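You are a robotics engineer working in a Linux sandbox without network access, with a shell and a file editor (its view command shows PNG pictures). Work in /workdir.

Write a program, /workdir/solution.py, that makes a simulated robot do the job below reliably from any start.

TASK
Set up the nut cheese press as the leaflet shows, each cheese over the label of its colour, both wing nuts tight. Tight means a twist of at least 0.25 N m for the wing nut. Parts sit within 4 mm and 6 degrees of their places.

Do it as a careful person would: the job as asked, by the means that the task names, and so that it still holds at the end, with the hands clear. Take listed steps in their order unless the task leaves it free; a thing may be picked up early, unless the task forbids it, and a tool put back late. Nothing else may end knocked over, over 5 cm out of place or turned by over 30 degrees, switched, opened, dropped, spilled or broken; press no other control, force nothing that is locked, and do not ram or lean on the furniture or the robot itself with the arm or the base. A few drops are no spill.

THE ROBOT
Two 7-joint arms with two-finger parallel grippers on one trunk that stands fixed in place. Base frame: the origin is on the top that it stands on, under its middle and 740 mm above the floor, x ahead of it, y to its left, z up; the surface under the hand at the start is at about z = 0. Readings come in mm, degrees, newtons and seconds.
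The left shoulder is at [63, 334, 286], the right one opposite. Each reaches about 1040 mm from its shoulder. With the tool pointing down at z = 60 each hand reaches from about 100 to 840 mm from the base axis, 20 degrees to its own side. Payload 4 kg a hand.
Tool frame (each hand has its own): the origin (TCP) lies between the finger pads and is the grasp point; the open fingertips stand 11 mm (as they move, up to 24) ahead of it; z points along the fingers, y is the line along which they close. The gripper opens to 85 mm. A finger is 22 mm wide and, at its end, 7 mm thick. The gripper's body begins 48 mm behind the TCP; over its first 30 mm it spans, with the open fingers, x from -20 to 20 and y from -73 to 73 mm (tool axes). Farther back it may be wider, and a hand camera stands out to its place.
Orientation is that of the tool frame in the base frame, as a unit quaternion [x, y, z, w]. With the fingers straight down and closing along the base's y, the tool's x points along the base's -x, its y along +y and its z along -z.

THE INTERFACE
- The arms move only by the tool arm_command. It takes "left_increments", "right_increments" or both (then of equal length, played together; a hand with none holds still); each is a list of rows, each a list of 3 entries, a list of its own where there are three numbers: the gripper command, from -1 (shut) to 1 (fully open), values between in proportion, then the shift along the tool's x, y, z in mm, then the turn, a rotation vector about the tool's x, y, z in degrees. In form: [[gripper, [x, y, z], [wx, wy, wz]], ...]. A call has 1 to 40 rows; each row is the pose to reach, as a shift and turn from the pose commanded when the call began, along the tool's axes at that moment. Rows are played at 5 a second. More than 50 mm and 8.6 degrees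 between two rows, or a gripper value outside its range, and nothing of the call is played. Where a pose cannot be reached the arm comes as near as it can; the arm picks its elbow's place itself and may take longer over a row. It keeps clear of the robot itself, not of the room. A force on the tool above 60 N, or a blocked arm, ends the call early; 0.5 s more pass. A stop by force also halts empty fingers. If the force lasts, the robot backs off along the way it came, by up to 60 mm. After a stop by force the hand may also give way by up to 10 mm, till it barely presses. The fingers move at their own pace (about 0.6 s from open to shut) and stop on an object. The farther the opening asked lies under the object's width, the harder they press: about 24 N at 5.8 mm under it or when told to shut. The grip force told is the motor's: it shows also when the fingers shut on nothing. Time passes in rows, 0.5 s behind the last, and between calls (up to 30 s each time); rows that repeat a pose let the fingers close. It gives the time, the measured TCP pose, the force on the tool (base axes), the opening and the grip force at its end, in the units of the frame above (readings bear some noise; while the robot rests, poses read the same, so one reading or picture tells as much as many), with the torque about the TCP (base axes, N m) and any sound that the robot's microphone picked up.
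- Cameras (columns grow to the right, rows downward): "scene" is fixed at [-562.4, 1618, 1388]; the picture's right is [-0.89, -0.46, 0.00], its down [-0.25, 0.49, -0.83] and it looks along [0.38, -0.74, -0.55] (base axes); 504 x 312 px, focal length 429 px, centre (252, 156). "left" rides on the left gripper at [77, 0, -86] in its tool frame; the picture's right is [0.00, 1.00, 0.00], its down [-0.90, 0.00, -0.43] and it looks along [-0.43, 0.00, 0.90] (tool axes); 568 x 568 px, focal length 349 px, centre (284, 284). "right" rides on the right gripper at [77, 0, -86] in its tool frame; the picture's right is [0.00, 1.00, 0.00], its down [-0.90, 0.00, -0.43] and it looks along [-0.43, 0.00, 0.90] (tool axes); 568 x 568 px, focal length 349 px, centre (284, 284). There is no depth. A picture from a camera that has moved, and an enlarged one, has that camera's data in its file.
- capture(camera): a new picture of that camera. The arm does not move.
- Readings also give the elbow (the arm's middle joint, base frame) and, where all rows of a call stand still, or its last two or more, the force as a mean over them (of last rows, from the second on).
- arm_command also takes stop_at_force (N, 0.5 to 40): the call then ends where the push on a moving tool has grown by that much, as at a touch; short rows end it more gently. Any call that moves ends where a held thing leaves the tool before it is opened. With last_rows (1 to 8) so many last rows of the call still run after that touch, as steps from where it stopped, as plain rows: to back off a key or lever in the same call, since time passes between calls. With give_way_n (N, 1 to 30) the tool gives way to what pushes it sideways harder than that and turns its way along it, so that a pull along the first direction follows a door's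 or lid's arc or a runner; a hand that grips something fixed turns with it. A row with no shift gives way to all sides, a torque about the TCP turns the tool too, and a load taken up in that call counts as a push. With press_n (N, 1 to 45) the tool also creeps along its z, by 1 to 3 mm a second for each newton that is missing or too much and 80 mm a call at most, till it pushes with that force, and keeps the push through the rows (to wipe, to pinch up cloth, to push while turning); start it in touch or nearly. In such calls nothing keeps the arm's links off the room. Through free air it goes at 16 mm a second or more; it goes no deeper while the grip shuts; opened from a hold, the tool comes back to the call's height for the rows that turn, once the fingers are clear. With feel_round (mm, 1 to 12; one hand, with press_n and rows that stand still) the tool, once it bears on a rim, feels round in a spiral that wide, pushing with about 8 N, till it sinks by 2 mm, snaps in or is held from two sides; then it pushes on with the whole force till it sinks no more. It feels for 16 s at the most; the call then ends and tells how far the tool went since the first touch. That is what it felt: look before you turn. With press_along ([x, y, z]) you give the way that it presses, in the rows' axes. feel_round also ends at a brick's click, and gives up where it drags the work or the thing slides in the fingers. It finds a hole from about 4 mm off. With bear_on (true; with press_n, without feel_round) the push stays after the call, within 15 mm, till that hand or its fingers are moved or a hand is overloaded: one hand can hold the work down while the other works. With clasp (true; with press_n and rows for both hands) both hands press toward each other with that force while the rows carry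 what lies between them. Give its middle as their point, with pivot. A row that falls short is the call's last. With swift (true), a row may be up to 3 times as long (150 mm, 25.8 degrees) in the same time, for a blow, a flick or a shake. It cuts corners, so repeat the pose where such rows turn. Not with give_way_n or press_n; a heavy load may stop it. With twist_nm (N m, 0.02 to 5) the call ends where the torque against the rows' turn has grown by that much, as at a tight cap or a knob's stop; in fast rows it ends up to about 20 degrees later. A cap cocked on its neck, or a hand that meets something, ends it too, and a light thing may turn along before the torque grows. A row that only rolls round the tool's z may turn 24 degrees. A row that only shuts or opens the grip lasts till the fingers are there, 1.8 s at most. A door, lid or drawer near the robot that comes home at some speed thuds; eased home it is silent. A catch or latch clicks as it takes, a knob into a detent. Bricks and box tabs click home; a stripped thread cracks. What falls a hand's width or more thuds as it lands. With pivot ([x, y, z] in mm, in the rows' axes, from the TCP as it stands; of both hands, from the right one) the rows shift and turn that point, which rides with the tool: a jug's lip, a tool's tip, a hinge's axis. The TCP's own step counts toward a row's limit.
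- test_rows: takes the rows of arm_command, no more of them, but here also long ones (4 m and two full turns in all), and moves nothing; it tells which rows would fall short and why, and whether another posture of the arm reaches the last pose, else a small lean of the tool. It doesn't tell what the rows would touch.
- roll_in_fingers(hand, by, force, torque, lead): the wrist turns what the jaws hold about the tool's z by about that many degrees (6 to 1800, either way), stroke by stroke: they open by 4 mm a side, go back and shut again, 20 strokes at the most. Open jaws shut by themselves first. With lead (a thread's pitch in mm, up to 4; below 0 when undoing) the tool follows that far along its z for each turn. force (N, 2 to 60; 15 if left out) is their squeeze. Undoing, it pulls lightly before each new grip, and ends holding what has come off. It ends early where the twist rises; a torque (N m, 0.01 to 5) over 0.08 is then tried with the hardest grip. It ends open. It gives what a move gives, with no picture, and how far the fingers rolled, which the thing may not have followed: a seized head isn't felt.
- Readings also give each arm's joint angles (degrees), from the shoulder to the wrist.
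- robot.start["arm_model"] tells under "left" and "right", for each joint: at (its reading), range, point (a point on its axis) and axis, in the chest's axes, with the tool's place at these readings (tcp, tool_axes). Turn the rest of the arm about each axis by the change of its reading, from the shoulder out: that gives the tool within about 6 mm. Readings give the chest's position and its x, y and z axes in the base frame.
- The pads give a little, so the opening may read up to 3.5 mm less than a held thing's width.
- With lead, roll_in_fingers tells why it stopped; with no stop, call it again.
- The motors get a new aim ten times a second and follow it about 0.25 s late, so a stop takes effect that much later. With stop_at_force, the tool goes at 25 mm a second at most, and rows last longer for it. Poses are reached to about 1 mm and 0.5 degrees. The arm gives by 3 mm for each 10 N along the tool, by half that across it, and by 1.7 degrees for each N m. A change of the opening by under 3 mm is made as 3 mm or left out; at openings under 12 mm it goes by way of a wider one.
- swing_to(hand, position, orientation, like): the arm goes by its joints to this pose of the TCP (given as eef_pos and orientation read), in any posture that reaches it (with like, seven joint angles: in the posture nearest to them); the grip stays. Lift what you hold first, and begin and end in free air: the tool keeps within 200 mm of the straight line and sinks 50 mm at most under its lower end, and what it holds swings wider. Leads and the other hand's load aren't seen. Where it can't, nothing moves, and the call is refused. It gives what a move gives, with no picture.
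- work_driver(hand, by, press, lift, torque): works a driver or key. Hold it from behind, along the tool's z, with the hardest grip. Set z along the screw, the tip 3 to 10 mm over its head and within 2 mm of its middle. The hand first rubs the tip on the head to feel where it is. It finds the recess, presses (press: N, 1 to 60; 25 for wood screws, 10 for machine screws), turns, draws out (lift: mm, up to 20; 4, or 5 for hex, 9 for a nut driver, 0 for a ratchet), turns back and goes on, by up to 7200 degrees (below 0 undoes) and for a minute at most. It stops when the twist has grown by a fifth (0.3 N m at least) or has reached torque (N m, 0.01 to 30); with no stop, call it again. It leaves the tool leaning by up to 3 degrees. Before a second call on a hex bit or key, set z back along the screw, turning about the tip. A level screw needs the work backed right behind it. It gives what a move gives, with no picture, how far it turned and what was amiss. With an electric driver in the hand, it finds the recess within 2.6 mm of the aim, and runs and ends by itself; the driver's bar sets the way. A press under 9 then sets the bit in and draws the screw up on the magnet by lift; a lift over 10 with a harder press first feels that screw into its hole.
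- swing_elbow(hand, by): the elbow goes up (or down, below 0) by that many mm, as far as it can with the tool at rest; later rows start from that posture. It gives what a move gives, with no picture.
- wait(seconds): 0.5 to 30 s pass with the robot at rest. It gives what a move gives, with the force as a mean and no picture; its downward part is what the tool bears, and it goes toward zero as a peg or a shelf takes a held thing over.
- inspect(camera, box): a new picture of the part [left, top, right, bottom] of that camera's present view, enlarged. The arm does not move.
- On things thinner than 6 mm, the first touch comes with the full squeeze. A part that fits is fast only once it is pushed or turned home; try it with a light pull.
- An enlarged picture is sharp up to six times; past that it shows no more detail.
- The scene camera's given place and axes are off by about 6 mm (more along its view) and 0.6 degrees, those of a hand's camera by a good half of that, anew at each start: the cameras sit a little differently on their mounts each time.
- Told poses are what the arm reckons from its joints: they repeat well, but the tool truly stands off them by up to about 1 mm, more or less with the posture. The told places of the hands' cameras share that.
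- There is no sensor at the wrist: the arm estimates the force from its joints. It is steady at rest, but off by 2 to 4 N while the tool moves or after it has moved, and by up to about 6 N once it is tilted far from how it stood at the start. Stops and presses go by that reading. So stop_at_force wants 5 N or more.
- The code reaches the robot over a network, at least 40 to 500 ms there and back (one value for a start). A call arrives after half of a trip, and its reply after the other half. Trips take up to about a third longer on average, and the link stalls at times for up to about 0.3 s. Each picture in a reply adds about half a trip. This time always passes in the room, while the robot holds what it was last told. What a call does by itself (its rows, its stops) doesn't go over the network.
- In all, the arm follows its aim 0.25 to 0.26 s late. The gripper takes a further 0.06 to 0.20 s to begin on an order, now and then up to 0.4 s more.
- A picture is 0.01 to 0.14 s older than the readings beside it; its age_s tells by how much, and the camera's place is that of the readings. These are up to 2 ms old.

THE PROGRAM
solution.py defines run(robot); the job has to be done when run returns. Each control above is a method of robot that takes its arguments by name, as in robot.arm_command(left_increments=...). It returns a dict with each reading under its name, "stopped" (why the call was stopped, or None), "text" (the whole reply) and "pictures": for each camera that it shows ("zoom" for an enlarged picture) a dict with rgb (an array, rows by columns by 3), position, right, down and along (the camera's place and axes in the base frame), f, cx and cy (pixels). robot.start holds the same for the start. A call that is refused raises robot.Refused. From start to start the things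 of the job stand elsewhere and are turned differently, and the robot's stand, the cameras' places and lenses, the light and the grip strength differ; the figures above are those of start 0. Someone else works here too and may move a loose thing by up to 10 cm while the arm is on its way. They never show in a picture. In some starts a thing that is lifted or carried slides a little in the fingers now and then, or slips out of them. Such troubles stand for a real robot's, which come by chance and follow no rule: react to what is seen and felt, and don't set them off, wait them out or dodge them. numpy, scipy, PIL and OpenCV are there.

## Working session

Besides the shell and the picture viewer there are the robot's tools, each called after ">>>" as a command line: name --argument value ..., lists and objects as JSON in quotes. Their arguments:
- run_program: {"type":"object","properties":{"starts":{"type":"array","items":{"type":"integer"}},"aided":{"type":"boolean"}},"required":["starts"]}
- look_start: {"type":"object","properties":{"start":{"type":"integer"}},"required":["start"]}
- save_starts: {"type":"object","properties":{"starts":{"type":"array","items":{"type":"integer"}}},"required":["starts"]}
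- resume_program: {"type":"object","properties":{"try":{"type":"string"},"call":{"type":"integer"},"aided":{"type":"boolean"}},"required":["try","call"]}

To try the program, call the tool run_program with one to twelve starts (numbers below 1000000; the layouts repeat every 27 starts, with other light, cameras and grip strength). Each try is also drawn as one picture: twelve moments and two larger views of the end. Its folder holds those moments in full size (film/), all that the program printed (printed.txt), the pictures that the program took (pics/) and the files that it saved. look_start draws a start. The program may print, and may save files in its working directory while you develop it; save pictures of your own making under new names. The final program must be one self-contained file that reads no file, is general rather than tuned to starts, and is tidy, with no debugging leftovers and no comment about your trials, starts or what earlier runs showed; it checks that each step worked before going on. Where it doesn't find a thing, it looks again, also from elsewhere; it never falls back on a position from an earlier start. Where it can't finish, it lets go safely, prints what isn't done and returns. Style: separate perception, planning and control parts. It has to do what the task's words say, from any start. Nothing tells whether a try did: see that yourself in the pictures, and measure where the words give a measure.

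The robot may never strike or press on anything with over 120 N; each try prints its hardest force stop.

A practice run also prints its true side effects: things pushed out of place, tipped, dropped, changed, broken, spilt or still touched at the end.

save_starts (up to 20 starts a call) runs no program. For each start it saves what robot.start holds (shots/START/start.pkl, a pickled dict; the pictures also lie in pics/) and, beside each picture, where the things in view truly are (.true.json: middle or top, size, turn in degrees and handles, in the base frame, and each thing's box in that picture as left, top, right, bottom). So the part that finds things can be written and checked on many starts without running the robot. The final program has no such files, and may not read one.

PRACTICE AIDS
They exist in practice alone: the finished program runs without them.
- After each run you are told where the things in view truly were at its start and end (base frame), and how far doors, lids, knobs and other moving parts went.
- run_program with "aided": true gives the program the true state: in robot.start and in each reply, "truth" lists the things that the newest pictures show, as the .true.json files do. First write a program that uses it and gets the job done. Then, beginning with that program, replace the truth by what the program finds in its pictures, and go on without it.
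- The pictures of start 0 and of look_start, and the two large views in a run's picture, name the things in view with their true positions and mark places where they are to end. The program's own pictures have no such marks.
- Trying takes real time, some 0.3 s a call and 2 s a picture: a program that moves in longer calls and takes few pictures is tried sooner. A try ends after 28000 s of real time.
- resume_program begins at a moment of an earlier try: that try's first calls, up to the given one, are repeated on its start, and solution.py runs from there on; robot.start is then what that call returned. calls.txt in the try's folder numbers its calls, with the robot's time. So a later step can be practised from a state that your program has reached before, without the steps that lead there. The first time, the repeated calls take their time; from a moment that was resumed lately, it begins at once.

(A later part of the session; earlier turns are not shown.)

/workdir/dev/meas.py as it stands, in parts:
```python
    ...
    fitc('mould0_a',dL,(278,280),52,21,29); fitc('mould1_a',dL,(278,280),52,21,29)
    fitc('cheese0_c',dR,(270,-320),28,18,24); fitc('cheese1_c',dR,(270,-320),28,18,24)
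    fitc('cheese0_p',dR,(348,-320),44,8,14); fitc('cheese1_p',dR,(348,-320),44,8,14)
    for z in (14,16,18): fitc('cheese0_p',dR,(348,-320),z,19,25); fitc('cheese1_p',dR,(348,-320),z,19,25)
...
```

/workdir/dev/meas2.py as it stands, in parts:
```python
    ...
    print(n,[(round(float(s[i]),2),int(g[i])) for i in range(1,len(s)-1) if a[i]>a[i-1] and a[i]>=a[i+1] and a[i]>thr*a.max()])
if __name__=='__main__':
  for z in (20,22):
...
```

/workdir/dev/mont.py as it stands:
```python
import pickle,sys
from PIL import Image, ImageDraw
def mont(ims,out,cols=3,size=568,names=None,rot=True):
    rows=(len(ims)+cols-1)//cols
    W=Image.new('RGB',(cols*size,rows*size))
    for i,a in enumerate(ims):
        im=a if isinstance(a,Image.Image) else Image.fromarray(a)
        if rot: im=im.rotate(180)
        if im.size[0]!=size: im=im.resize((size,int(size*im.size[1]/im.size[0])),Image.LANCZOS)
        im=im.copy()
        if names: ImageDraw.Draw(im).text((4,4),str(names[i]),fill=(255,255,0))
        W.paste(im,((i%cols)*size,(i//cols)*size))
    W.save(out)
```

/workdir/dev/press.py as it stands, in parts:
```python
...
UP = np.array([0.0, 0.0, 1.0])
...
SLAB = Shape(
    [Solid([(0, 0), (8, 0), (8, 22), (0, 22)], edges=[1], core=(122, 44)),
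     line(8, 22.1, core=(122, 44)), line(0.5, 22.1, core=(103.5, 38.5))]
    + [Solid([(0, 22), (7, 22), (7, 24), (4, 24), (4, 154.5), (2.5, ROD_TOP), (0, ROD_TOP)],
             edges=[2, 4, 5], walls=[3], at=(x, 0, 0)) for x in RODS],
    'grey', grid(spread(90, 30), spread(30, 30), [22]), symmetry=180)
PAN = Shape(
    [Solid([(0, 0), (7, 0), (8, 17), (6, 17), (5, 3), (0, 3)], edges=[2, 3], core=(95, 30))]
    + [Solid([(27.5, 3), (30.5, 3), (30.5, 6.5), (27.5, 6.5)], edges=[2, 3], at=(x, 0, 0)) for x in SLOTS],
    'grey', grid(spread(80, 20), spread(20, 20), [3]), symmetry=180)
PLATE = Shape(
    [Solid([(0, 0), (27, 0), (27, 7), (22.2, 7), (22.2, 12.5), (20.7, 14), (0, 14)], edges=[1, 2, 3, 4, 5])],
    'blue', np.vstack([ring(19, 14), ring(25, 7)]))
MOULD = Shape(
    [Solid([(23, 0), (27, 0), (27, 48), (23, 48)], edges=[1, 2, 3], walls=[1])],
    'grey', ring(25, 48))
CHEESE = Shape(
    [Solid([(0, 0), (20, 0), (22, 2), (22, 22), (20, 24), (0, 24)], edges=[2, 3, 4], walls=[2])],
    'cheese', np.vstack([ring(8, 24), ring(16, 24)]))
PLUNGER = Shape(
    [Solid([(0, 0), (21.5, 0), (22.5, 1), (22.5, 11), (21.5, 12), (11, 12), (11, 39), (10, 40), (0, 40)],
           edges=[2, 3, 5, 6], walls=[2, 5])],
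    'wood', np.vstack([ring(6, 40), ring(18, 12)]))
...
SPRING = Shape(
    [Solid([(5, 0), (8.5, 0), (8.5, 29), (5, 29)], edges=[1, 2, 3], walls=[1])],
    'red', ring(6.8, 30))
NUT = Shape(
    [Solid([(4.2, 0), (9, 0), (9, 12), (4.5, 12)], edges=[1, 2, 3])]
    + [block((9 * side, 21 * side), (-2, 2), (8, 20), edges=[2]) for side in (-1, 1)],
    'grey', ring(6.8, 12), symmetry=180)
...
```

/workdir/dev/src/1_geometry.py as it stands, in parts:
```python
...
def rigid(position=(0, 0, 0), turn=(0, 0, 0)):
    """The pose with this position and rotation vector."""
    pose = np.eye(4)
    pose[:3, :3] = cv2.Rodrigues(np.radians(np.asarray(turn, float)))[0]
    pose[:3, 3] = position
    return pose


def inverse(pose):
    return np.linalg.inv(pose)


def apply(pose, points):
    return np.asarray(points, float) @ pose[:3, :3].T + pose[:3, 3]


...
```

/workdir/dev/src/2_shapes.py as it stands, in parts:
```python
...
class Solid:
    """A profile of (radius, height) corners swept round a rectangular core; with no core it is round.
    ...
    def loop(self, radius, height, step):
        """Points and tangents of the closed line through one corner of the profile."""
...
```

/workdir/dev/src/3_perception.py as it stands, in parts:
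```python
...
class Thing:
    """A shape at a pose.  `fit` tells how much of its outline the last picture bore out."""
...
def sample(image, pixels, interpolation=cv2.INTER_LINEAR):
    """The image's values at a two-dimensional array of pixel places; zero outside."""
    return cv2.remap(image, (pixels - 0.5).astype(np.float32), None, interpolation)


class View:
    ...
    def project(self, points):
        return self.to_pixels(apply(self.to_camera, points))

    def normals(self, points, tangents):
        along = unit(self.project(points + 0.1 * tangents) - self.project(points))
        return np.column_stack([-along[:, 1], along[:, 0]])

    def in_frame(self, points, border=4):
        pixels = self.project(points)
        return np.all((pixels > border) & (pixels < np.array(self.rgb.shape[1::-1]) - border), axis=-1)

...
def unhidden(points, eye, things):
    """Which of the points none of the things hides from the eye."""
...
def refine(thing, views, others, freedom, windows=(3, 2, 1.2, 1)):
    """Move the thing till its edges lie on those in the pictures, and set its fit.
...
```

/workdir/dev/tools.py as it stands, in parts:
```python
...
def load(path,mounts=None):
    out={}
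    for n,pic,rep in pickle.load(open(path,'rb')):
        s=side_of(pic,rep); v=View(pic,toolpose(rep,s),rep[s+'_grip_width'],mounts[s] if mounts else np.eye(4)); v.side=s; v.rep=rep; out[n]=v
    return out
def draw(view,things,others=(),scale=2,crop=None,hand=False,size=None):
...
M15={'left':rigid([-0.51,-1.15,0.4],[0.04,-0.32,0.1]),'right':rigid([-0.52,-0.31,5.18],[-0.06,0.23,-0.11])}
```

View /tmp/a.png

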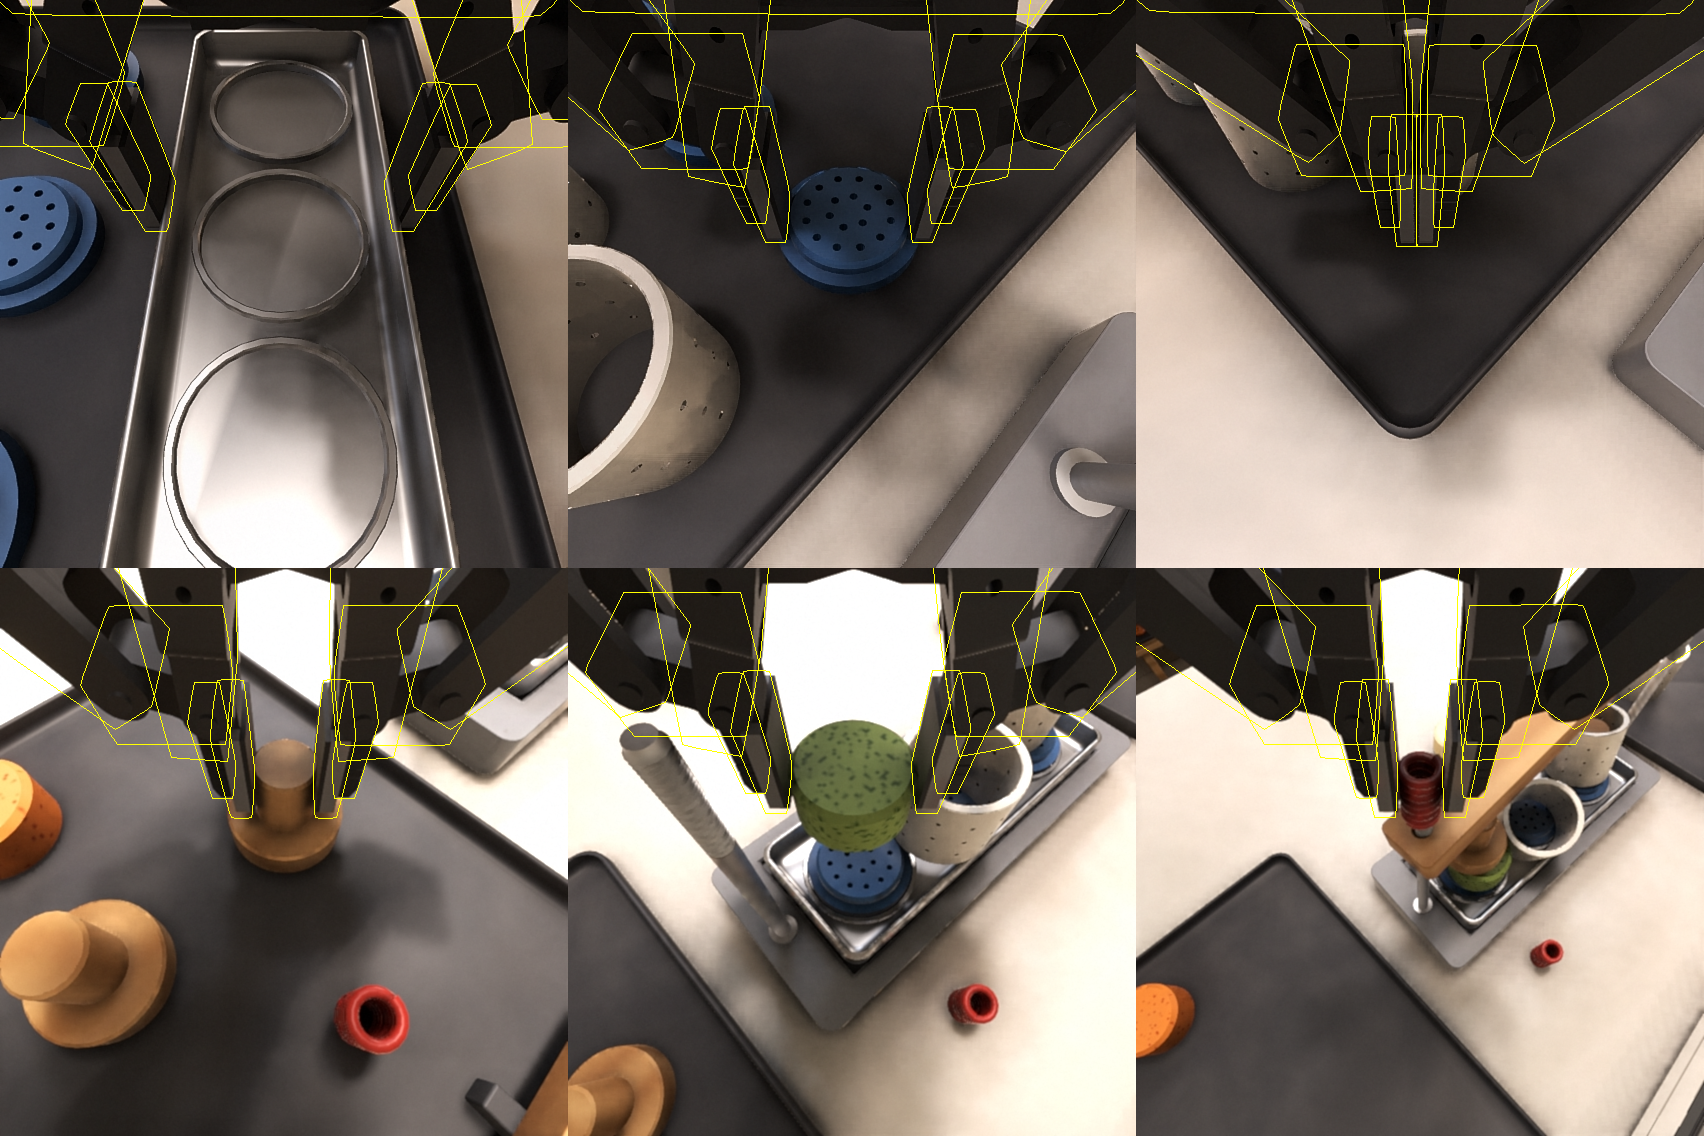

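```bash
cd /workdir && python3 - <<'EOF'
import pickle,re,json,glob
for d in glob.glob('runs/008_start*'):
    L=pickle.load(open(d+'/log.pkl','rb')); T=pickle.load(open(d+'/tr.pkl','rb')); out=[]
    for n,p,r in L:
        t=[x for x in T if x['t']<=r['time_s']][-1]
        for l in t['text'].split('\n'):
            m=re.match(r'((?:left|right)_[\w ]+): (.*)',l)
            if m: r[m[1]]=json.loads(m[2])
        out.append((n,p,r))
    pickle.dump(out,open(d+'/log.pkl','wb'))
print(r.keys())
EOF
cat > /tmp/t1.py <<'EOF'
import sys; sys.path.insert(0,'/workdir/dev')
from tools import *
for s in (0,2,3,5):
    for n,v in list(load(f'runs/008_start{s}/log.pkl').items())[::12]:
        M=inverse(v.hand.pose)@v.told; print(s,n,M[:3,3],M[:3,2].round(4)*100,v.focal)
V=load('runs/005_start15/log.pkl',M15)
def th(sh,x,y,z,yaw=0): return Thing('',sh,rigid((x,y,z),(0,0,yaw)))
cases=[(th(PLATE,365,280,4),['plate0_a','plate1_a']),(th(MOULD,278,280,4),['mould0_a','mould1_a']),(th(PAN,455,280,4,90),['pan0_a','pan1_a','pan1_b','pan0_b']),
 (th(SLAB,345,-20,0,90),['slab0_rodL','slab0_footL','slab1_footR','slab1_rodR'])]
ims=[]
for t,ns in cases:
    refine(t,[V[n] for n in ns],[],[1,1,.01,0,0,.3],(6,4,3,2)); print(t.pose[:3,3],t.fit)
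    ims+=[draw(V[n],[t],scale=1) for n in ns]
mont(ims,'/tmp/a.png',4,500)
EOF
python3 /tmp/t1.py
```

```text
Traceback (most recent call last):
  File "<stdin>", line 5, in <module>
KeyError: 'time_s'
Traceback (most recent call last):
  File "/tmp/t1.py", line 4, in <module>
    for n,v in list(load(f'runs/008_start{s}/log.pkl').items())[::12]:
                    ~~~~^^^^^^^^^^^^^^^^^^^^^^^^^^^^^^
  File "/workdir/dev/tools.py", line 16, in load
    s=side_of(pic,rep); v=View(pic,toolpose(rep,s),rep[s+'_grip_width'],mounts[s] if mounts else np.eye(4)); v.side=s; v.rep=rep; out[n]=v
  File "/workdir/dev/tools.py", line 12, in side_of
    def side_of(pic,rep): return min(('left','right'),key=lambda s:np.linalg.norm(np.array(rep[s+'_eef_pos'])-pic['position']))
                                 ~~~^^^^^^^^^^^^^^^^^^^^^^^^^^^^^^^^^^^^^^^^^^^^^^^^^^^^^^^^^^^^^^^^^^^^^^^^^^^^^^^^^^^^^^^^^^^
  File "/workdir/dev/tools.py", line 12, in <lambda>
    def side_of(pic,rep): return min(('left','right'),key=lambda s:np.linalg.norm(np.array(rep[s+'_eef_pos'])-pic['position']))
                                                                                           ~~~^^^^^^^^^^^^^^
KeyError: 'left_eef_pos'
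```

View /tmp/a.png

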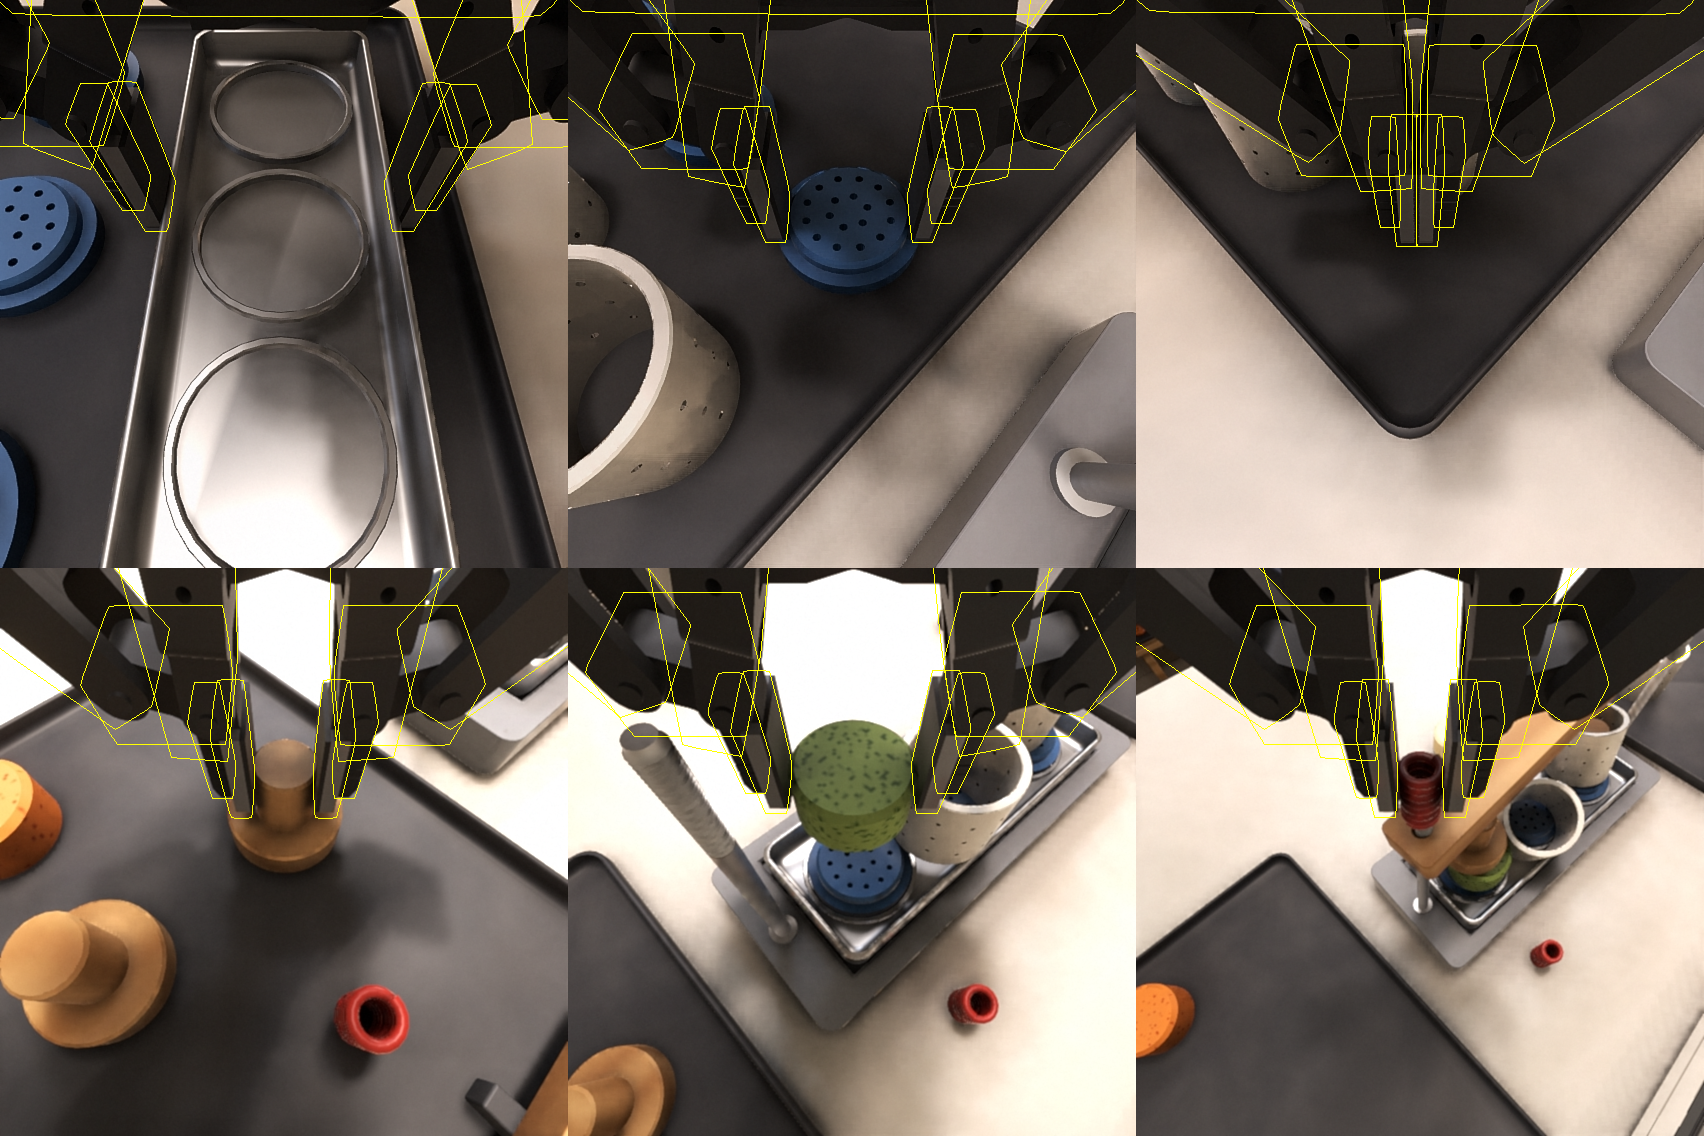

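```bash
cd /workdir && python3 - <<'EOF'
import pickle,re,json,glob,numpy as np
from scipy.spatial.transform import Rotation as Rot
for d in glob.glob('runs/008_start*'):
    L=pickle.load(open(d+'/log.pkl','rb')); T=pickle.load(open(d+'/tr.pkl','rb')); out=[]; C=[]
    for t in T:
        r={}
        for l in t['text'].split('\n'):
            m=re.match(r'((?:left|right)_[\w ]+): ([-\d\[].*)',l)
            if m: r[m[1]]=json.loads(m[2])
        s=t['side']; C.append((np.array(r[s+'_eef_pos'])+Rot.from_quat(r[s+'_orientation']).apply([77,0,-86]),r))
    for n,p,r in L:
        c,q=min(C,key=lambda c:np.linalg.norm(c[0]-p['position'])); out.append((n,p,{**r,**q}))
    pickle.dump(out,open(d+'/log.pkl','wb'))
EOF
rm /tmp/a.png; python3 /tmp/t1.py
```

```text
0 mid [ 76.01   0.16 -85.7 ] [-43.15   0.25  90.21] 349.3
0 r3 [ 77.04  -0.73 -85.05] [-43.36   0.26  90.11] 349.3
2 mid [ 76.32   0.31 -85.69] [-43.19  -0.17  90.19] 349.3
2 r3 [ 77.2   -0.5  -85.09] [-42.67  -0.11  90.44] 349.3
3 mid [ 76.38  -0.2  -84.86] [-42.98  -0.11  90.29] 349.3
3 r3 [ 77.51  -0.15 -85.04] [-43.1    0.1   90.23] 349.3
5 mid [ 76.2    0.2  -86.13] [-42.85   0.    90.35] 349.3
5 r3 [ 76.62   0.58 -85.21] [-43.11  -0.05  90.23] 349.3
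[365.   280.15   4.  ] 0.9064097587390907
[277.82 280.01   4.  ] 0.5952963019078157
[454.85 280.17   4.  ] 0.5819459730858959
[345.08 -19.93  -0.  ] 0.4588725237859441
```

View /tmp/a.png

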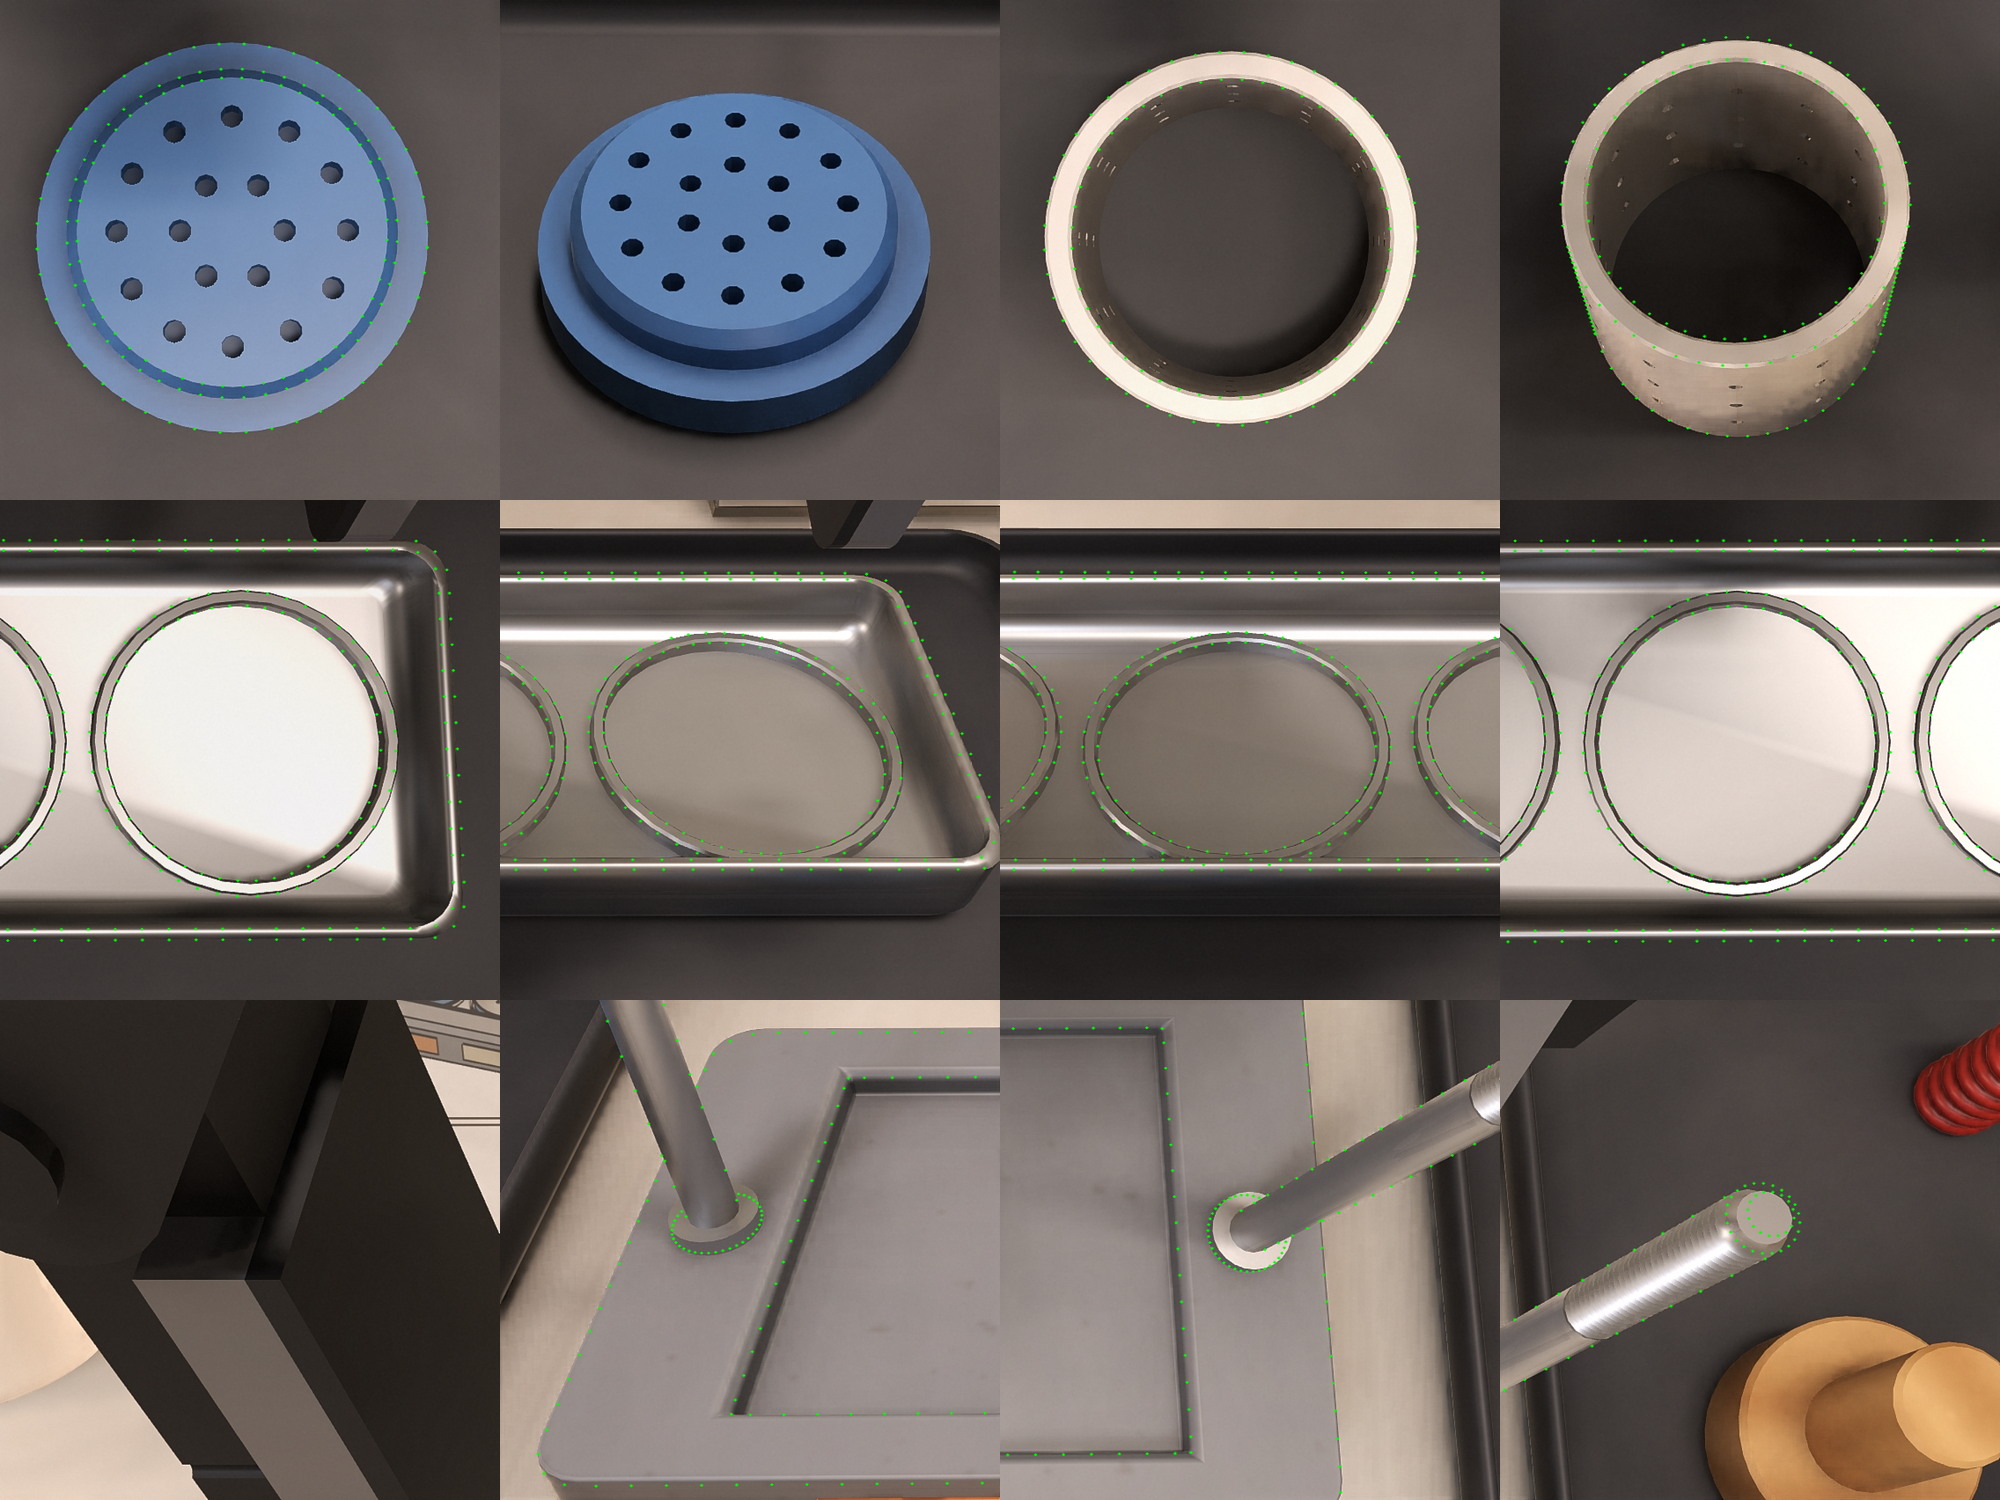

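```bash
cd /workdir && cat > dev/profile_map.py <<'EOF'
import sys; sys.path.insert(0,'/workdir/dev')
from tools import *
def pmap(items,core,at,rs,zs,px=6):
    # items: (view, pose)
    acc=np.zeros((len(zs),len(rs)))
    S=Solid([(5,0)],core=core,at=at); P,T=S.loop(5.0,0,np.clip(.05*(5+max(core)),.4,6)); 
    N=np.column_stack([T[:,1],-T[:,0],0*T[:,0]]); P=P-5*N
    for v,pose in items:
        pts=P[None,None]+rs[None,:,None,None]*N+zs[:,None,None,None]*UP
        W=apply(pose,pts); u=v.project(W).reshape(-1,len(P),2); mid=W[len(zs)//2,len(rs)//2]
        n=v.normals(mid,T@pose[:3,:3].T); ok=v.in_frame(mid)&unhidden(mid,v.eye,[v.hand])
        gx,gy=(np.concatenate([sample(s,c) for c in np.array_split(u,len(u)//20000+1)]) for s in v.slopes)
        a=((gx*n[:,0,None]+gy*n[:,1,None])**2).mean(-1); b=((gx*n[:,1,None]-gy*n[:,0,None])**2).mean(-1)
        e=np.maximum(np.sqrt(a)-np.sqrt(b),0); e=np.sqrt(e+1)
        acc+=(e*ok).sum(1).reshape(acc.shape)
    acc=acc-cv2.GaussianBlur(acc,(0,0),8); acc=np.clip(acc/acc.max(),0,1)
    im=cv2.applyColorMap((cv2.resize(acc[::-1],(480,480),interpolation=cv2.INTER_CUBIC).clip(0,1)*255).astype(np.uint8),cv2.COLORMAP_INFERNO)[...,::-1].copy()
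    pk=np.argwhere((acc==cv2.dilate(acc,np.ones((7,7))))&(acc>.3)); pk=sorted(pk.tolist(),key=lambda k:-acc[k[0],k[1]])[:6]
    for i,j in pk: cv2.putText(im,'%.1f,%.1f'%(rs[j],zs[i]),(min(390,int((j+.5)/len(rs)*480)),int(480-(i+.5)/len(zs)*480)),0,.5,(0,255,0),1)
    return im
if __name__=='__main__':
  V=load('runs/005_start15/log.pkl',M15); V.update(load('runs/006_start15/log.pkl',M15)) 
  def th(sh,x,y,z,yaw=0): return rigid((x,y,z),(0,0,yaw))
  def A(a,b,n=90): return np.linspace(a,b,n)
  def I(ns,*poses): return [(V[n],p) for n in ns.split() for p in poses]
  slab=I('slab0 slab0_footL slab0_footR slab1 slab1_footL slab1_footR slab2 slab3 slab4 slab5 slab1_rodR slab1_rodL slab0_rodR',th(0,345,-20,0,90))
  slab2=slab+[(v,p@rigid(turn=(0,0,180))) for v,p in slab]
  pan=I('pan0 pan0_a pan0_b pan1 pan1_a pan1_b plate0',th(0,455,280,4,90))
  ims=[pmap(slab,(120,42),(0,0,0),A(6,14),A(19,28)),pmap(slab,(100,35),(0,0,0),A(1,9),A(16,27)),pmap(slab2,(0,0),(116,0,0),A(2,10),A(21,31)),pmap(slab2,(0,0),(116,0,0),A(1,7),A(150,160)),
   pmap(pan,(95,30),(0,0,0),A(3,11),A(12,21)),pmap(pan+[(v,p@rigid((65.5,0,0))) for v,p in pan]+[(v,p@rigid((-65.5,0,0))) for v,p in pan],(0,0),(0,0,0),A(25,33),A(1,10)),
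   pmap(I('mould0 mould0_a mould1 mould1_a plate0 plate1 plate1_m',*[th(0,278,y,4) for y in (195,280,365)]),(0,0),(0,0,0),A(20,30),A(43,52)),
   pmap(I('plate0 plate0_a plate1 plate1_a pan0 pan1',*[th(0,365,y,4) for y in (195,280,365)]),(0,0),(0,0,0),A(18,30),A(-1,16))]
  mont(ims,'/tmp/a.png',4,480,['slab out','recess','collar','tip','panrim','ring','mould','plate'],rot=False)
  ims=[]
  for t,ns in [(Thing('',CHEESE,th(0,270,-320,4)),['cheese0_c','cheese1_c']),(Thing('',PLUNGER,th(0,348,-320,4)),['cheese0_p','cheese1_p']),(Thing('',NUT,th(0,418,-337.5,4,90)),['nut0_n','nut1_n']),(Thing('',SPRING,th(0,418,-270,4)),['nut0_s','nut1_s'])]:
    refine(t,[V[n] for n in ns],[],[1,1,.01,0,0,.3],(8,6,4,3,2)); print(t.pose[:3,3],t.fit)
    ims+=[draw(V[n],[t],scale=1) for n in ns]
  mont(ims,'/tmp/b.png',4,480)
EOF
python3 dev/profile_map.py
```

```text
[ 269.54 -319.55    4.  ] 0.3094492335290643
[ 348.   -319.61    4.  ] 0.46858563233932476
[ 417.85 -337.36    4.  ] 0.2578682567414305
[ 417.74 -269.85    4.  ] 0.23285633049175222
```

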